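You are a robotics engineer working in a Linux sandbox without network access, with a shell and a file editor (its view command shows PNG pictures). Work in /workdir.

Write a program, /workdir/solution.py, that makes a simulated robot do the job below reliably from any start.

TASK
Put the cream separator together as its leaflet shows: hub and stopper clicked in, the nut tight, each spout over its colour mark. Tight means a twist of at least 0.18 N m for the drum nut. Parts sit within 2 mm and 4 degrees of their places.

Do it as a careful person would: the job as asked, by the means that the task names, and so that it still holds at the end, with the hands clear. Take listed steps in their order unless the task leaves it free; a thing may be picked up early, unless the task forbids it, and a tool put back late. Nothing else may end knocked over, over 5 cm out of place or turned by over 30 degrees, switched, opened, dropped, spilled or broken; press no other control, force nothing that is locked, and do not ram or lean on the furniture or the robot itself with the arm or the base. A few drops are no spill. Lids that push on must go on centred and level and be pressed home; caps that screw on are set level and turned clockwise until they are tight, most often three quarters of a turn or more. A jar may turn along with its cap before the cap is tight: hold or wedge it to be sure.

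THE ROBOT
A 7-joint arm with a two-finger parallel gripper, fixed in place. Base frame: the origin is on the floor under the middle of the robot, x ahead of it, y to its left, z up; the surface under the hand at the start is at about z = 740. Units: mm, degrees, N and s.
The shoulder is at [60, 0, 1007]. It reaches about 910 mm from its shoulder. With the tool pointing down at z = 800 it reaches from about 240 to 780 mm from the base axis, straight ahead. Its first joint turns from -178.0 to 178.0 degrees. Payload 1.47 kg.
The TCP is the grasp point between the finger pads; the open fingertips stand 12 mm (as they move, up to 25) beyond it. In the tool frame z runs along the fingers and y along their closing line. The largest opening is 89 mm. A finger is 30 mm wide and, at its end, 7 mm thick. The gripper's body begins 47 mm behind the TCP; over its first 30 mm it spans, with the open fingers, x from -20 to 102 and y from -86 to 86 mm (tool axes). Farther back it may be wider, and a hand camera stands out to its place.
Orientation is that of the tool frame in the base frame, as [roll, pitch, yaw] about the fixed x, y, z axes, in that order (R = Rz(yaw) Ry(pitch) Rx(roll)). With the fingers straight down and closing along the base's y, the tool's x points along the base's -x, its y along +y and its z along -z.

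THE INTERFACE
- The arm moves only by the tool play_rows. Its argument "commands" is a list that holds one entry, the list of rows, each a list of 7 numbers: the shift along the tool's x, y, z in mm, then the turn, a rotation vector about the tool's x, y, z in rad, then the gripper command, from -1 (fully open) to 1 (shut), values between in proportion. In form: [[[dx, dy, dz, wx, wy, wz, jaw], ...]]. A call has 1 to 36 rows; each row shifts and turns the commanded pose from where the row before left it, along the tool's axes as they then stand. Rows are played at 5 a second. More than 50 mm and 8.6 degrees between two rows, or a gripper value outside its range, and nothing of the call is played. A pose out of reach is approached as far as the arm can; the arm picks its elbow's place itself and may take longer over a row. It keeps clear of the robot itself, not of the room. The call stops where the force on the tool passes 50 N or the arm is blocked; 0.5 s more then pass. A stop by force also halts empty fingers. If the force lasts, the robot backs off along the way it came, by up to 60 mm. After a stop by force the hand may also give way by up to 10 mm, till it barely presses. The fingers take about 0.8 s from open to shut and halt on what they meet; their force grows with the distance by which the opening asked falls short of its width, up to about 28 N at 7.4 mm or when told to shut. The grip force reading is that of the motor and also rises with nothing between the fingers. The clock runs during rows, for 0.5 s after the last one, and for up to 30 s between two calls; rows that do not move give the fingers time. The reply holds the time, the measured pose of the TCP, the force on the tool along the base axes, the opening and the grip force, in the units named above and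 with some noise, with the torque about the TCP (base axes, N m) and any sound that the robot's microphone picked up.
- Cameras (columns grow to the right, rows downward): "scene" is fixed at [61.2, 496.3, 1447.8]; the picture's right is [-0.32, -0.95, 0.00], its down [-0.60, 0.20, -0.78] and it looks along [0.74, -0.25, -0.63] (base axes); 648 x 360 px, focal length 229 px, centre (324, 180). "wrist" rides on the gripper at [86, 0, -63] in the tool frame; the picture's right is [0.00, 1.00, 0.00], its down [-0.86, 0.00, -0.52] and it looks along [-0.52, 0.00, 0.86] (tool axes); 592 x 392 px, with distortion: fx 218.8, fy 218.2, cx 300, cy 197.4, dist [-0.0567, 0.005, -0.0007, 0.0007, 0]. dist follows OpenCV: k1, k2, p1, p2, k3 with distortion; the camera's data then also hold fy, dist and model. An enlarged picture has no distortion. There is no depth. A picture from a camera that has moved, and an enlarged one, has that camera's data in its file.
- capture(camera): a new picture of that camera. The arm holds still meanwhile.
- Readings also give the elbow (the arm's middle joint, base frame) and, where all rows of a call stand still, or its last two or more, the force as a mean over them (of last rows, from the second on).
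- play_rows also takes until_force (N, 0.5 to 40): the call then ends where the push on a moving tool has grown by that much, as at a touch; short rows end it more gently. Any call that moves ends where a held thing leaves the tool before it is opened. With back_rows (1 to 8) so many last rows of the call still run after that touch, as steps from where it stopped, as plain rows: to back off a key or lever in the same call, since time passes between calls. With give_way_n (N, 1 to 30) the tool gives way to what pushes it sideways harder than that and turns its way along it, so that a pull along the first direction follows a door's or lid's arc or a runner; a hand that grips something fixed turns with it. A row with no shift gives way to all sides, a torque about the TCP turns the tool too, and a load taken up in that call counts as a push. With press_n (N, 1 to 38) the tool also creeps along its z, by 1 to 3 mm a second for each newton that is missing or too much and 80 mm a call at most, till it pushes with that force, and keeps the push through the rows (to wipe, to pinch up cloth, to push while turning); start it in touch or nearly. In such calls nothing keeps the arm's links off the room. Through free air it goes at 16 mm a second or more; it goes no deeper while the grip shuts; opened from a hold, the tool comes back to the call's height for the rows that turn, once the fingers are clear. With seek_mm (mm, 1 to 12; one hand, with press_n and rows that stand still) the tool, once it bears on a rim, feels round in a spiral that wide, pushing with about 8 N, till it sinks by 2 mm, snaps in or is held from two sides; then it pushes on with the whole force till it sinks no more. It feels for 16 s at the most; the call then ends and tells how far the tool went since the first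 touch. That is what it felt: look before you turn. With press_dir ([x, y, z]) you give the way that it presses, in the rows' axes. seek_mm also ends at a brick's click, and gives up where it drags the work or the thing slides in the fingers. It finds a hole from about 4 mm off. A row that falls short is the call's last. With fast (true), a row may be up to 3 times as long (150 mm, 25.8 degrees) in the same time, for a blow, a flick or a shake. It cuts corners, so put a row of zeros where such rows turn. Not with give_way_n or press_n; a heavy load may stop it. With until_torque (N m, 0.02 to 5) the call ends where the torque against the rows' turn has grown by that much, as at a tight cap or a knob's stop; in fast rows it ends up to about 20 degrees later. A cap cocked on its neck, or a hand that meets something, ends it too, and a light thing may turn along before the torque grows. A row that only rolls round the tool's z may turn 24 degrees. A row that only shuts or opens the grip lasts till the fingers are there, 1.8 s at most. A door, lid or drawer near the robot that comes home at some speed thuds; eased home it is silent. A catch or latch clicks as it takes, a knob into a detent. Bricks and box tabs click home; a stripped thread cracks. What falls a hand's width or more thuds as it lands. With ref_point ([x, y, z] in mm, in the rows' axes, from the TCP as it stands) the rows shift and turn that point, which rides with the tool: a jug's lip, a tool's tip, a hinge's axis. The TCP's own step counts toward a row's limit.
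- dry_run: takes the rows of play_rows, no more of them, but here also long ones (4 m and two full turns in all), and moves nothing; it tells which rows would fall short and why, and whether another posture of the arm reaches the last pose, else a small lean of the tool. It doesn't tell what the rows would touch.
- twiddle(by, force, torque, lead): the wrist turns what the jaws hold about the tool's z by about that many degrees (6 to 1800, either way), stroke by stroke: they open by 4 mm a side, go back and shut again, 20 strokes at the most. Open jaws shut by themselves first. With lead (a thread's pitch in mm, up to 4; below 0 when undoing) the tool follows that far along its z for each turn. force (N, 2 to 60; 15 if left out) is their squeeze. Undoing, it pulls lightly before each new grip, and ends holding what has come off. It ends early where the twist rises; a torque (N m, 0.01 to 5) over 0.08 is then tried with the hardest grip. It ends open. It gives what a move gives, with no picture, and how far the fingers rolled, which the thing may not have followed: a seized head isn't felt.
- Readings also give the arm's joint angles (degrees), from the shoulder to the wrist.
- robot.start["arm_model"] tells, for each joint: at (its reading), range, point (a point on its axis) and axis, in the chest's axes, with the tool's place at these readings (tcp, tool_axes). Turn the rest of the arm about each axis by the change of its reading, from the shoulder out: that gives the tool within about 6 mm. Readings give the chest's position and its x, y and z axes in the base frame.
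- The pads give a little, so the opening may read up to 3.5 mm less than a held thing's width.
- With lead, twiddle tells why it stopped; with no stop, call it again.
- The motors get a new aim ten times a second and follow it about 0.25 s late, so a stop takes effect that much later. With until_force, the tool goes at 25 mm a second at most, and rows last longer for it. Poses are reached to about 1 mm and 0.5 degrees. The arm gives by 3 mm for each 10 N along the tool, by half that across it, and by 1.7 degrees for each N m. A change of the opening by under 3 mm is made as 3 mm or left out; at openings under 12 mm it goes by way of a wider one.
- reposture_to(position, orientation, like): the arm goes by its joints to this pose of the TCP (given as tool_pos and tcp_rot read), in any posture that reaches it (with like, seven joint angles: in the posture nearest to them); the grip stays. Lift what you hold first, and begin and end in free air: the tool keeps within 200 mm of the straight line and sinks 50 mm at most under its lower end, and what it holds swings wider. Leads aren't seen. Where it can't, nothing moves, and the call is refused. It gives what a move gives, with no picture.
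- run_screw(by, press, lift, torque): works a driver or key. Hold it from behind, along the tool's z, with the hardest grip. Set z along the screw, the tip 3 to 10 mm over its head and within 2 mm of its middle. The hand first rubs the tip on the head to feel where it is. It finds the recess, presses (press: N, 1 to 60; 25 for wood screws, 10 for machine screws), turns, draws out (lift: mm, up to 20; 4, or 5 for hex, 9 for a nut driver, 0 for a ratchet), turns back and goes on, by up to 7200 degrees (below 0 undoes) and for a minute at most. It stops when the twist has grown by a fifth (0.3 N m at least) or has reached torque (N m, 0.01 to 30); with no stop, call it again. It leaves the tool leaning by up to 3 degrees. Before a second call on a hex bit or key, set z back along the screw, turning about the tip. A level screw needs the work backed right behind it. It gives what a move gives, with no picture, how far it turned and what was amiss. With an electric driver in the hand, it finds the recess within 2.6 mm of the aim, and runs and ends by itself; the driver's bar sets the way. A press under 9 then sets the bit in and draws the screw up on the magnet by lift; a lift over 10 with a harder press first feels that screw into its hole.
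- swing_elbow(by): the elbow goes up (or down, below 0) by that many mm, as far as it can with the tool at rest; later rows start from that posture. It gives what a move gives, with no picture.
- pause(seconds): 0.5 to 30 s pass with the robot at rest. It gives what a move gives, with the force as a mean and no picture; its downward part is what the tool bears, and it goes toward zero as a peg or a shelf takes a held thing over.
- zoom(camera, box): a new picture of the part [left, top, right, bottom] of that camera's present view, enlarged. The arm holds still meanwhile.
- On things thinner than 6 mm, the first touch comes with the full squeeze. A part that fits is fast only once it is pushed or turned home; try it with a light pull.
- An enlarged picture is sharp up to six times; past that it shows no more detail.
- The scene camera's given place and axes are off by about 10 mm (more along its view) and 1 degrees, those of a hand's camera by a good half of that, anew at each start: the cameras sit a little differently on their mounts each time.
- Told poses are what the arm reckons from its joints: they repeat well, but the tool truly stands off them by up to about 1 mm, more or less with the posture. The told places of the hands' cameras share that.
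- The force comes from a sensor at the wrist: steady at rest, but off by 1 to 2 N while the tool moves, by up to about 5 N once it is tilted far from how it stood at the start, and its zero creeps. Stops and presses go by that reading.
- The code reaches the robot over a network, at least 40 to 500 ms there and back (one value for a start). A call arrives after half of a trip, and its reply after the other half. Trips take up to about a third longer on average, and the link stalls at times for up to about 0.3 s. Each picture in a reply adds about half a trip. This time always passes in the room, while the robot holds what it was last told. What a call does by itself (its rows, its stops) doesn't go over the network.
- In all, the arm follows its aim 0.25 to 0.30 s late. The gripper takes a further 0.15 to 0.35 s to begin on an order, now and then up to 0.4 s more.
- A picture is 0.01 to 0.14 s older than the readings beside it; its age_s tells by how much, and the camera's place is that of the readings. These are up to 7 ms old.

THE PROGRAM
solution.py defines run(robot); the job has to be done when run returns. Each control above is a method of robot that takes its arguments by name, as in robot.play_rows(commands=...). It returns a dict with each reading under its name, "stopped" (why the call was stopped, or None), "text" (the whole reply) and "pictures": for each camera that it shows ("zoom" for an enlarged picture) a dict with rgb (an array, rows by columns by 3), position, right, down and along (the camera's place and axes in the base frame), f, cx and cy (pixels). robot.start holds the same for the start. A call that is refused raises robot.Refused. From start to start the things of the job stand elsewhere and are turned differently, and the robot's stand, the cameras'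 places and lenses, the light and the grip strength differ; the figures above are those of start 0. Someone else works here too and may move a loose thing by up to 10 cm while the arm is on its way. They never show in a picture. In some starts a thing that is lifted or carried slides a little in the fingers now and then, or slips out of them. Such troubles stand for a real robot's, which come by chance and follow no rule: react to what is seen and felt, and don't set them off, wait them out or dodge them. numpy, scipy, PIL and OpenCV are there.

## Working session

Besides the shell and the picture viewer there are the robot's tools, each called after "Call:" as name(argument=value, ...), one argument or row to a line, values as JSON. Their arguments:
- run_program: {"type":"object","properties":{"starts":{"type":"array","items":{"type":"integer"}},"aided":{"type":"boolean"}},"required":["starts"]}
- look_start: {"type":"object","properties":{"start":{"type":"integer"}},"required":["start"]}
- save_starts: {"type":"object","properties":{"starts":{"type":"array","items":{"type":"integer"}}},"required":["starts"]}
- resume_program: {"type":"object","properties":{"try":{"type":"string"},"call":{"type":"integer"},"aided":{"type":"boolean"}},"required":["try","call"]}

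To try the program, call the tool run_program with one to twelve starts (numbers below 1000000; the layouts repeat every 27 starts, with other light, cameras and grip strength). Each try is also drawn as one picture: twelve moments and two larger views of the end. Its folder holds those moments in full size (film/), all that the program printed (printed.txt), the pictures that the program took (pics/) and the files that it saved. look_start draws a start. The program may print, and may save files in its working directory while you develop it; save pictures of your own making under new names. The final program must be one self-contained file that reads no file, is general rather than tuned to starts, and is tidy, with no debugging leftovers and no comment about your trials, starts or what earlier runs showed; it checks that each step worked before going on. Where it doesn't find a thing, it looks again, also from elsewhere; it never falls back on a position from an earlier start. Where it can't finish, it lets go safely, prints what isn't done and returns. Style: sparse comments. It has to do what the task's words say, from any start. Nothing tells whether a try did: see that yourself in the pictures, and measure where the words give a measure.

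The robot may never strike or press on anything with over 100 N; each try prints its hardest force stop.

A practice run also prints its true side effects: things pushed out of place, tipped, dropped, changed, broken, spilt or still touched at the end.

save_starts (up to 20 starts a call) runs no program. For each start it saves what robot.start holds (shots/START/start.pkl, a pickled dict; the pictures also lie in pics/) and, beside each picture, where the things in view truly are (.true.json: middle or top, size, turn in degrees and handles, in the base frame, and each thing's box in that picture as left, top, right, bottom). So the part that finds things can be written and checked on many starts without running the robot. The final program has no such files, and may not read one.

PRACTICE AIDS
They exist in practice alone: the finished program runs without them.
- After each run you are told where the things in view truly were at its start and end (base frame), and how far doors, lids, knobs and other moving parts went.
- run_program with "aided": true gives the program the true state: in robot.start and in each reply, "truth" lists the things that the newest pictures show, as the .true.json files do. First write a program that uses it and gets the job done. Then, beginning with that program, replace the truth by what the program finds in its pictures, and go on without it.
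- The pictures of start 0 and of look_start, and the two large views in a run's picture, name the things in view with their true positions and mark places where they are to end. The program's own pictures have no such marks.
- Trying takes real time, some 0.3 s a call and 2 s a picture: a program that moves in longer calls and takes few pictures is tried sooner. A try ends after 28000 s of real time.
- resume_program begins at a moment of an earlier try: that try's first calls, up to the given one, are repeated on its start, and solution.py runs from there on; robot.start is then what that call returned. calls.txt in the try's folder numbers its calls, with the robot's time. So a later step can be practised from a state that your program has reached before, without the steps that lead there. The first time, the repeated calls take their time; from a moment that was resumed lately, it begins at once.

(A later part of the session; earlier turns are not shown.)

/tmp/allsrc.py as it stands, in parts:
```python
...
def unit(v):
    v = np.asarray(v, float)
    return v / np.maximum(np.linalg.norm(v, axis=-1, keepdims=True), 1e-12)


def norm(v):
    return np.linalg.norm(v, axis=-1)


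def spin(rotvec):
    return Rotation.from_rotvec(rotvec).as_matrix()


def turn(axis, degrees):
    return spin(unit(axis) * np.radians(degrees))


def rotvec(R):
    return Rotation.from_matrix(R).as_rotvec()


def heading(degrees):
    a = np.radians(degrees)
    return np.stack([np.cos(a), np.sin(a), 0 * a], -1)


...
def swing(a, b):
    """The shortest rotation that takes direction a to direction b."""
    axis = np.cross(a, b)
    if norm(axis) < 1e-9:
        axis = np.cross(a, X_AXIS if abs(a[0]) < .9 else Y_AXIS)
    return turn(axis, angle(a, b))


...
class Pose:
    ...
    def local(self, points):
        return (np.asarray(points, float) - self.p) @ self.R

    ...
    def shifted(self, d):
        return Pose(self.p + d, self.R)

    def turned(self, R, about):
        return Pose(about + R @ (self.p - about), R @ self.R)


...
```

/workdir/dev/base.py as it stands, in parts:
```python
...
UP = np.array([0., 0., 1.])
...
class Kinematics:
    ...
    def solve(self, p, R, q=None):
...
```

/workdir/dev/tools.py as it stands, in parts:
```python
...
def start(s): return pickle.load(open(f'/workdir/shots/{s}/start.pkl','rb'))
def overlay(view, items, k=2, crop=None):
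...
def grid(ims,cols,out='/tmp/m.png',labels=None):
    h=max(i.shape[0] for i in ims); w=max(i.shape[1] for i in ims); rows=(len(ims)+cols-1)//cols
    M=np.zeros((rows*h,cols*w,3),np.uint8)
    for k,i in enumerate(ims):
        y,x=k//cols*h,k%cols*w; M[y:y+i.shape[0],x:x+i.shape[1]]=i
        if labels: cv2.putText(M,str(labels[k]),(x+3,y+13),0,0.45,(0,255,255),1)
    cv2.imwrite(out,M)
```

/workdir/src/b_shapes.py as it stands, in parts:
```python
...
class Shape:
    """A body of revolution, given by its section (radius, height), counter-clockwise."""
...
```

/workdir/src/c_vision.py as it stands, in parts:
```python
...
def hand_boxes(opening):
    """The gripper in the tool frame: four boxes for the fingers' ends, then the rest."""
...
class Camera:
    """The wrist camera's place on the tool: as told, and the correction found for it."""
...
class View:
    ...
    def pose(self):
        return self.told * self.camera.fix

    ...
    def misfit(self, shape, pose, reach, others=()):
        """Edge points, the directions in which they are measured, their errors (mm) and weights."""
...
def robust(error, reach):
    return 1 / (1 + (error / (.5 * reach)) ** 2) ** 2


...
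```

View /tmp/m.png

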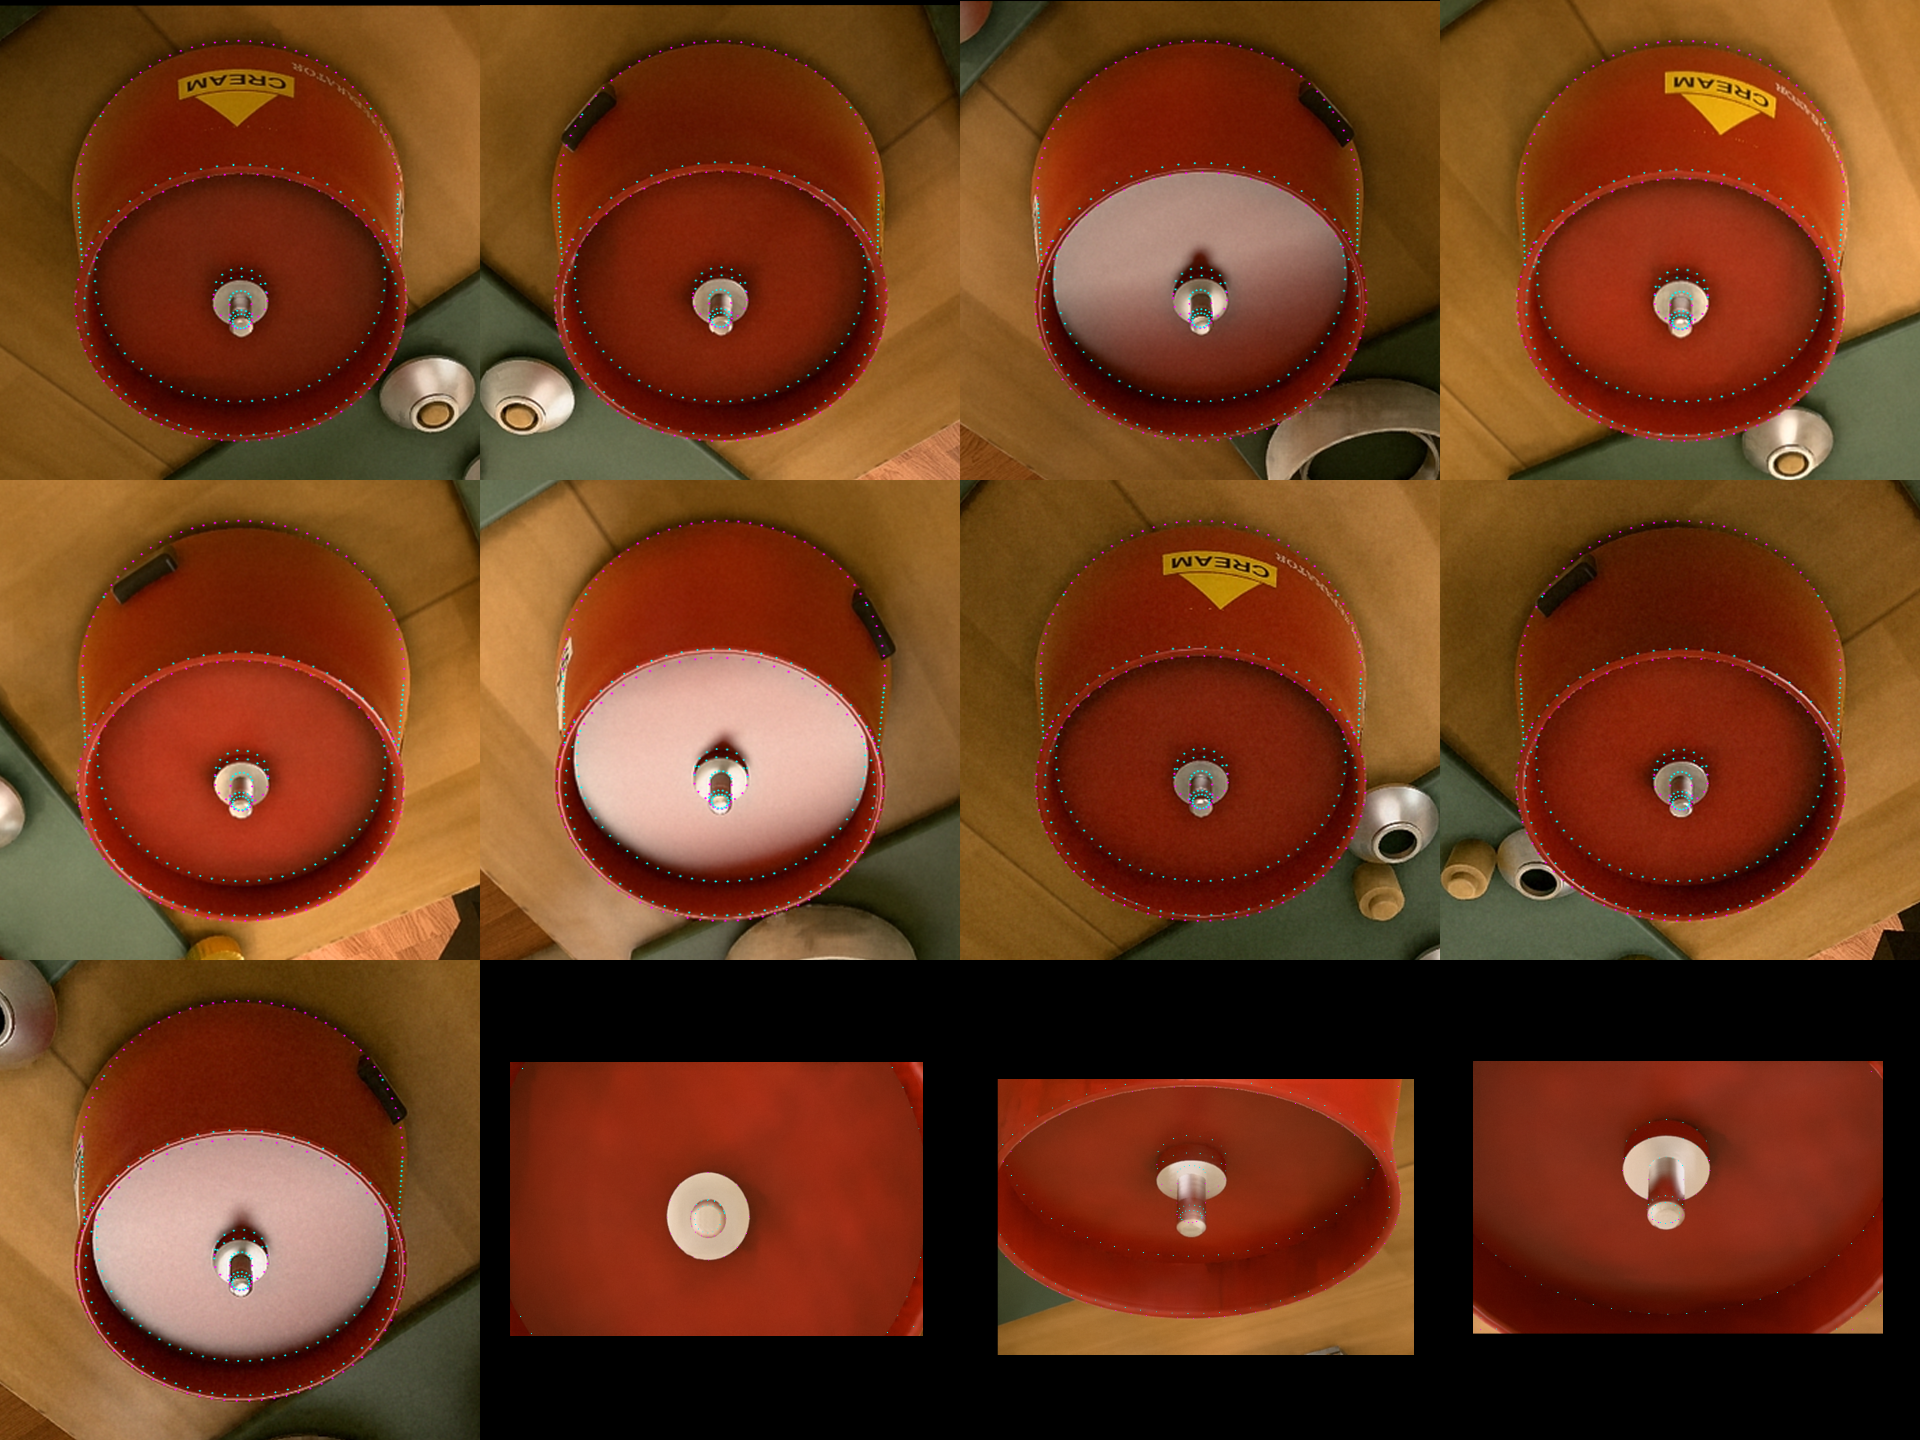

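```bash
cd /workdir/dev; cat > bundle.py <<'E'
from tools import *
def bundle(make, par, free, insts, cams=(), reach=(3,2,2,1.5,1,1,.7,.6,.6,.6), psig=1.5, upright=False):
    """insts: list of [pose, views]; make(par)->Shape"""
    p0=dict(par); n=len(free); cams=list(cams)
    for now in reach:
        sh=make(par); dv=[]
        for k in free:
            q=dict(par); q[k]+=.01; dv.append((make(q).a-sh.a)/.01)
        dv=np.array(dv).reshape(n,len(sh.a),2)
        N=n+6*len(insts)+6*len(cams); H=np.zeros((N,N)); g=np.zeros(N); tot=[]
        for j,(po,views) in enumerate(insts):
            c=po(sh.middle)
            for v in views:
                p,d,e,w,cl=v.misfit(sh,po,now)
                if not len(p): continue
                l=po.local(p); rz=np.c_[np.hypot(l[:,0],l[:,1]),l[:,2]]; out=unit(l*[1,1,0])@po.R.T
                ab=sh.b-sh.a; t=np.clip(((rz[:,None]-sh.a)*ab).sum(-1)/(ab**2).sum(1),0,1)
                ds=norm(sh.a+t[...,None]*ab-rz[:,None]); i=ds.argmin(1); t=t[np.arange(len(i)),i]; on=ds.min(1)<.01
                dd=dv[:,i]*(1-t)[None,:,None]+dv[:,(i+1)%len(sh.a)]*t[None,:,None]
                J=np.zeros((len(p),N))
                J[:,:n]=((dd[...,0]*(d*out).sum(1)+dd[...,1]*(d@po.axis))*on).T
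                J[:,n+6*j:n+6*j+6]=np.c_[d,np.cross(p-c,d)]
                if v.camera in cams:
                    o=n+6*len(insts)+6*cams.index(v.camera); C=v.pose
                    J[:,o:o+6]=-np.c_[d@C.R,np.cross(p-C.p,d)@C.R]
                k=w*cl*robust(e,max(now,.6))/.1
                H+=J.T@(J*k[:,None]); g+=J.T@(k*e); tot.append((w*cl*np.exp(-(e/.4)**2/2)).sum()/w.sum())
            o=n+6*j; H[o:o+3,o:o+3]+=np.eye(3)*1e-3; H[o+3:o+6,o+3:o+6]+=np.eye(3)*(1e10 if upright else 1)+np.outer(po.axis,po.axis)*(1 if len(sh.lines) else 1e6)
        for i,k in enumerate(free): H[i,i]+=1/psig**2; g[i]-=(par[k]-p0[k])/psig**2
        for j,c in enumerate(cams):
            o=n+6*len(insts)+6*j; s=1/np.array([4,4,4,.01,.01,.01])**2; H[o:o+6,o:o+6]+=np.diag(s); g[o:o+6]-=s*np.r_[c.fix.p,rotvec(c.fix.R)]
        x=np.linalg.solve(H,g)
        for i,k in enumerate(free): par[k]+=x[i]
        for j,it in enumerate(insts):
            y=x[n+6*j:n+6*j+6]; it[0]=it[0].turned(spin(y[3:]),it[0](sh.middle)).shifted(y[:3])
        for j,c in enumerate(cams):
            y=x[n+6*len(insts)+6*j:][:6]; c.fix=c.fix*Pose(y[:3],spin(y[3:]))
    print({k:round(float(par[k]),1) for k in free}, np.round(tot,2))
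    return make(par)
E
cat > v1.py <<'E'
from bundle import *
sets=[(4,sorted(glob.glob('../runs/012_start4/hou?.pkl')),[540,23]),(7,sorted(glob.glob('../runs/012_start7/hou?.pkl')),[314,419]),(9,sorted(glob.glob('../runs/012_start9/hou?.pkl')),[371,393]),(0,sorted(glob.glob('../runs/007_start0/[hs]*.pkl')),[500,22])]
par=dict(R=76,zb=6,ro=57.5,zs=80,zr=96,ri=54.5,zf=80,rc=10,zc=86,rp=4,zp=100,ch=1)
def make(p):
    p=type('o',(),p); return Shape('h','red',[(0,0),(p.R,0),(p.R,p.zb),(p.ro,p.zs),(p.ro,p.zr),(p.ri,p.zr),(p.ri,p.zf),(p.rc,p.zf),(p.rc,p.zc),(p.rp,p.zc),(p.rp,p.zp-p.ch),(p.rp-p.ch,p.zp),(0,p.zp)])
insts=[];cams=[]
for s,fs,xy in sets:
    cam=Camera(start(s)); V=[View(pickle.load(open(f,'rb')),cam,88.8) for f in fs]
    insts.append([Pose([*xy,740]),V]); cams.append(cam)
bundle(make,par,[],insts,cams,(10,10,6,6,4,3,2),upright=True)
sh=bundle(make,par,[k for k in par if k!='zp'],insts,cams,(3,3,2,2,2,1.5,1.5,1,1,1,.7,.6,.6,.6),upright=True,psig=3)
for c,(po,V) in zip(cams,insts): print(po.p.round(1),c.fix.p.round(1),np.degrees(rotvec(c.fix.R)).round(2))
pickle.dump({s[0]:(c.fix.p,c.fix.R) for s,c in zip(sets,cams)},open('fix.pkl','wb'))
po,V=insts[3]
grid([overlay(V[i],[(sh,po)],3,640) for i in (3,5,9)]+[overlay(insts[j][1][i],[(sh,insts[j][0])],3,640) for j,i in ((0,0),(1,2),(2,3))],3)
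E
python3 v1.py
```

```text
{} [0.55 0.57 0.42 0.45 0.55 0.47 0.4  0.48 0.52 0.49 0.37 0.48 0.59 0.56
 0.54 0.36 0.37 0.31 0.37 0.51 0.84 0.5  0.57]
{'R': 76.4, 'zb': 14.6, 'ro': 57.6, 'zs': 80.6, 'zr': 96.3, 'ri': 54.9, 'zf': 78.3, 'rc': 10.1, 'zc': 84.7, 'rp': 3.9, 'ch': 0.2} [0.61 0.66 0.47 0.56 0.62 0.56 0.49 0.57 0.58 0.62 0.51 0.55 0.66 0.59
 0.63 0.56 0.47 0.49 0.38 0.69 0.89 0.75 0.79]
[539.9  22.1 739.7] [-3.   2.9  4.7] [0.47 0.01 0.18]
[314.2 418.9 728. ] [ 3.7 -5.  -0.7] [ 1.    0.11 -0.27]
[371.4 392.5 739.6] [0.3 0.1 0.3] [0.81 0.4  0.19]
[500.1  21.2 742.9] [ 0.8  0.7 -8.5] [-0.24  0.69 -0.22]
```

View /tmp/m.png

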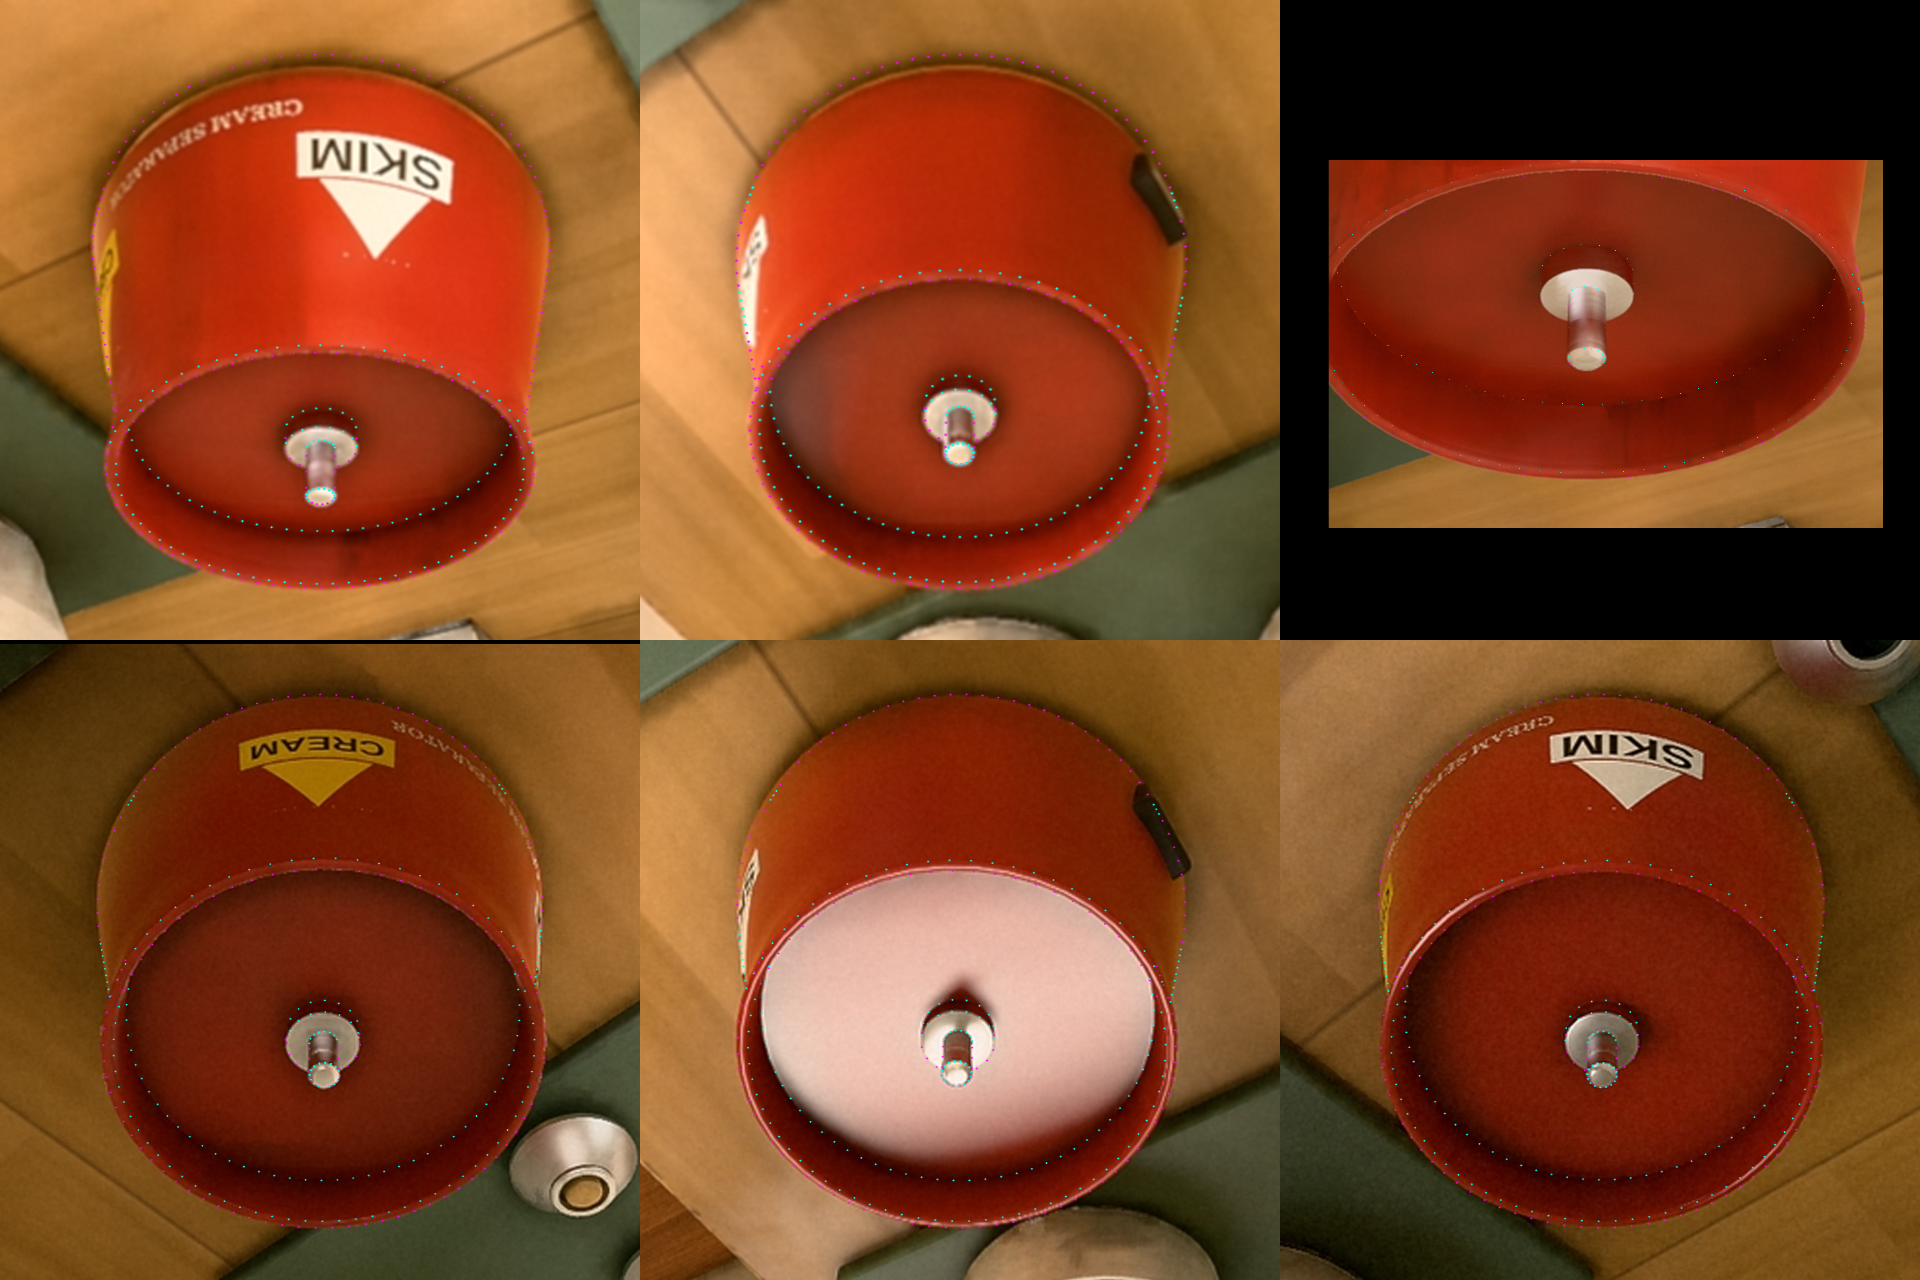

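```bash
cd /workdir/dev; cat > v2.py <<'E'
from bundle import *
import itertools
fx=pickle.load(open('fix.pkl','rb'))
cam0=Camera(start(0)); cam0.fix=Pose(*fx[0]); cam2=Camera(start(2))
def sview(f):
    pic=pickle.load(open(f,'rb')); v=View(pic,Camera(start(2)),pic['width']); v.tool=Pose(pic['tp'],pic['tR']); v.hand=hand_boxes(pic['width'])[:13]+np.array([-3,3])[:,None]; return v
def wview(n): return [View(pickle.load(open(f'../runs/006_start0/{n}{j}.pkl','rb')),cam0,88.8) for j in (0,1)]
def best(sh,poses,V,reach,slack=(30,30,30,30)):
    r=[fit(sh,p,V,reach,slack) for p in poses]; p=max(r,key=lambda x:x[1])[0]
    return fit(sh,p,V,reach/2,slack)[0]
def around(po,s,R=None): return [po.shifted(np.array(d)*s@(R.T if R is not None else np.eye(3))) for d in itertools.product((-1,0,1),(-1,0,1),(0,))]
def side(sh,f,loc,s=5,reach=5):
    v=sview(f); po=v.tool*loc
    # remove the scene camera's offset by search
    return [best(sh,[po.shifted(v.pose.R@[i*s,j*s,0]) for i in range(-3,4) for j in range(-3,4)],[v],reach),[v]]
FL=turn(X_AXIS,180)
def O(p): return type('o',(),p)
def flat(sh,n,c,tilts=(0,),reach=4):
    V=wview(n); ps=[]
    for t in tilts:
        for a in (range(0,360,30) if t else (0,)):
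            R=turn(heading(a),t); ps+=[Pose(np.array(c)-R@sh.middle,R)]
    return [best(sh,ps,V,reach),V]
ims=[];lab=[]
def go(name,make,par,fixed,insts,**kw):
    print(name,end=' ')
    sh=bundle(make,par,[k for k in par if k not in fixed],insts,**kw)
    for po,V in insts:
        for v in V[-1:]: ims.append(overlay(v,[(sh,po)],3,384)); lab.append(name)
    print('   ',insts[-1][0](sh.middle).round(1),round(insts[-1][0].tilt,1))
R9='../runs/009_start2/'; R10='../runs/010_start2/'
which=sys.argv[1]
if which=='a':
    def mk(p): p=O(p); return Shape('','',[(p.ri,0),(25,0),(25,p.zb),(p.rs,p.zs),(p.rn,p.zs),(p.rn,p.H),(p.rh,p.H),(p.rh,p.zu),(p.ru,p.zu)])
    par=dict(ri=23.5,zb=2.5,rs=13.3,zs=16,rn=12.4,H=18,rh=9.6,zu=14,ru=12); sh=mk(par)
    go('disc',mk,par,[],[side(sh,R9+f'disc_{t}.pkl',Pose([0,0,19.6],FL)) for t in (0,40)]+[flat(sh,'cone_disc',[483,431,767])])
    par=dict(par,H=24); sh=mk(par)
    go('blue',mk,par,[],[side(sh,R9+f'blue_{t}.pkl',Pose([0,0,39],FL)) for t in (0,40)]+[flat(sh,'long_necked_disc',[321,350,758],(15,))])
    def mk(p): p=O(p); return Shape('','',[(p.ri,0),(31,0),(31,p.zb),(p.rn,p.zs),(p.rn,p.H),(p.rh,p.H),(p.rh,p.zs-1),(p.ri,p.zu)])
    par=dict(ri=27.5,zb=30,zs=45,rn=17,H=54,rh=13.5,zu=29); sh=mk(par)
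    go('hood',mk,par,[],[side(sh,R9+f'hood_{t}.pkl',Pose([0,0,39],FL)) for t in (0,40)]+[flat(sh,'drum_hood',[576,300,777])])
    def mk(p): p=O(p); return Shape('','',[(0,0),(p.R-p.c,0),(p.R,p.c),(p.R,p.H-p.c),(p.R-p.c,p.H),(0,p.H)])
    par=dict(R=24,c=2,H=16); sh=mk(par)
    go('float',mk,par,['R'],[side(sh,R9+f'float_{t}.pkl',Pose([0,0,25],FL)) for t in (0,40)]+[flat(sh,'hollow_float',[541,-435,758])])
    def mk(p): p=O(p); return Shape('','',[(p.r,0),(p.R,0),(p.R,p.H),(p.r,p.H)])
    par=dict(R=17,r=8.2,H=12); go('nut',mk,par,[],[flat(mk(par),'drum_nut',[378,155,756])])
    par=dict(R=31,r=27,H=4); go('gasket',mk,par,[],[flat(mk(par),'rubber_gasket',[394,253,760])])
    grid(ims,5,labels=lab)
if which=='b':
    def SP(p): return [(p.si,0),(p.so-p.c,0),(p.so,p.c),(p.so,p.zs),(57.5,p.zs)]
    sp=dict(si=47.5,so=53,c=2.5,zs=6)
    def mk(p): p=O(p); return Shape('','',[(p.r0,p.zs),(p.si,p.zs)]+SP(p)+[(57.5,p.H),(p.ri,p.H),(p.ri,p.zf),(p.r1,p.zf),(p.r1,p.z1),(p.r0,p.z1)])
    par=dict(sp,r0=33,H=42,ri=54.5,zf=9,r1=36,z1=20); sh=mk(par)
    go('spout',mk,par,[],[side(sh,R9+f'cream_{t}.pkl',Pose([0,-55.5,46],FL)) for t in (0,40)]+[flat(sh,'cream_spout',[396,-358,771]-27.5*heading(-98)),flat(sh,'skim_milk_spout',[419,-196,771]-27.5*heading(-40))],reach=(4,3,3,2,2,1.5,1,1,.7,.6,.6),psig=3)
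    def mk(p): p=O(p); return Shape('','',[(0,p.zs),(p.si,p.zs)]+SP(p)+[(57.5,p.H),(p.ri,p.H),(p.ri,p.zf),(p.r1,p.zf),(p.r1,p.z1),(p.r0,p.z1),(p.r0,p.zf),(0,p.zf)])
    par=dict(sp,r0=25.5,H=32,ri=54.5,zf=9,r1=28,z1=15); sh=mk(par)
    go('chamber',mk,par,[],[side(sh,R10+f'cham_{t}.pkl',Pose([0,55.5,39],FL)) for t in (0,1,2)]+[flat(sh,'float_chamber',[632,439,765],(8,))],reach=(4,3,3,2,2,1.5,1,1,.7,.6,.6),psig=3)
    def mk(p): p=O(p); return Shape('','',[(0,p.zs),(p.si,p.zs)]+SP(p)+[(80,p.zk),(80,p.H),(p.ri,p.H),(p.ri,p.zk+1),(p.rf,p.zf),(p.r1,p.zf),(p.r1,p.z1),(p.r0,p.z1),(p.r0,p.zf),(0,p.zf)])
    par=dict(sp,r0=6,H=66,ri=77,zf=9,r1=11,z1=28,zk=46,rf=55); sh=mk(par)
    go('bowl',mk,par,[],[side(sh,R9+f'bowl_{t}.pkl',Pose([0,0,39.6],FL)) for t in (0,40)]+[flat(sh,'milk_bowl',[567,-232,783])],reach=(4,3,3,2,2,1.5,1,1,.7,.6,.6),psig=3)
    def mk(p): p=O(p); return Shape('','',[(4.2,16),(4.2,1),(5,0),(31,0),(31,p.z1),(p.r2,p.z1),(p.r2,p.z2),(p.r3,p.z2),(p.r3,p.z3),(p.r4,p.z3),(p.r4,p.z4),(p.r5,p.z4),(p.r5,p.H),(0,p.H),(0,16)])
    par=dict(z1=7,r2=26,z2=10,r3=12,z3=24,r4=9,z4=60,r5=8,H=80); sh=mk(par)
    Rh=swing(UP,unit([-1,0,.17]))
    go('hub',mk,par,[],[side(sh,R10+f'hub_{t}.pkl',Pose([64,0,7],Rh)) for t in (2,3)]+[flat(sh,'drum_hub',[649,159,765],(100,),6)])
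    def mk(p): p=O(p); return Shape('','',[(0,0),(p.r1-p.c,0),(p.r1,p.c),(p.r1,p.z1),(p.r2,p.z1),(p.r2,p.z2),(p.r3,p.z2),(p.r3,p.z3),(11-p.d,p.z3),(11,p.z3+p.d),(11,70-p.e),(11-p.e,70),(0,70)])
    par=dict(r1=5.5,c=2,z1=13,r2=9,z2=17,r3=5,z3=50,d=2.5,e=2.5); sh=mk(par)
    Rh=swing(UP,unit([-.85,0,-.52]))
    go('stopper',mk,par,[],[side(sh,R10+f'stop_{t}.pkl',Pose([32,0,38],Rh)) for t in (0,1)]+[flat(sh,'milk_stopper',[658,-404,755],(98,),6)])
    grid(ims,5,labels=lab)
E
python3 v2.py a; cp /tmp/m.png /tmp/m1.png; python3 v2.py b
```

```text
disc {'ri': 25.0, 'zb': 2.9, 'rs': 13.4, 'zs': 16.1, 'rn': 12.3, 'H': 17.3, 'rh': 9.8, 'zu': 13.8, 'ru': 12.0} [0.83 0.84 0.63 0.74]
    [483.8 431.3 766.8] 2.5
blue {'ri': 25.0, 'zb': 4.1, 'rs': 13.3, 'zs': 16.4, 'rn': 12.2, 'H': 24.0, 'rh': 9.7, 'zu': 13.8, 'ru': 12.1} [0.66 0.8  0.71 0.7 ]
    [321.7 349.7 758.5] 14.9
hood {'ri': 27.7, 'zb': 30.3, 'zs': 44.6, 'rn': 17.5, 'H': 53.9, 'rh': 13.8, 'zu': 29.0} [0.78 0.7  0.67 0.48]
    [576.9 300.  777.7] 1.9
float {'c': 1.5, 'H': 16.6} [0.84 0.82 0.73 0.76]
    [ 541.3 -434.8  757.4] 1.6
nut {'R': 17.2, 'r': 8.6, 'H': 11.8} [0.87 0.85]
    [379.4 154.7 755.5] 0.8
gasket {'R': 31.7, 'r': 27.4, 'H': 3.2} [0.91 0.91]
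    [394.9 252.8 759.6] 0.1
spout {'si': 50.7, 'so': 54.2, 'c': 3.2, 'zs': 6.4, 'r0': 36.3, 'H': 43.0, 'ri': 55.0, 'zf': 10.5, 'r1': 36.3, 'z1': 20.8} [0.84 0.7  0.56 0.36 0.59 0.37]
    [ 397.2 -178.5  773. ] 2.0
chamber {'si': 50.2, 'so': 54.1, 'c': 1.5, 'zs': 5.9, 'r0': 26.2, 'H': 32.1, 'ri': 55.0, 'zf': 8.9, 'r1': 28.5, 'z1': 14.8} [0.79 0.83 0.72 0.28 0.73]
    [629.8 437.4 769. ] 7.2
bowl {'si': 50.4, 'so': 56.7, 'c': 3.6, 'zs': 6.1, 'r0': 5.8, 'H': 67.6, 'ri': 76.7, 'zf': 6.4, 'r1': 10.8, 'z1': 25.2, 'zk': 46.9, 'rf': 56.5} [0.79 0.69 0.81 0.39]
    [ 566.8 -233.   786.6] 2.5
hub {'z1': 7.9, 'r2': 25.2, 'z2': 10.2, 'r3': 12.0, 'z3': 23.6, 'r4': 9.1, 'z4': 59.9, 'r5': 7.9, 'H': 80.8} [0.76 0.64 0.65 0.56]
    [650.2 158.3 765.5] 98.6
stopper {'r1': 5.3, 'c': 0.9, 'z1': 12.1, 'r2': 8.2, 'z2': 16.0, 'r3': 5.2, 'z3': 50.2, 'd': 1.8, 'e': 2.5} [0.86 0.82 0.8  0.73]
    [ 660.7 -404.7  752.4] 96.7
```

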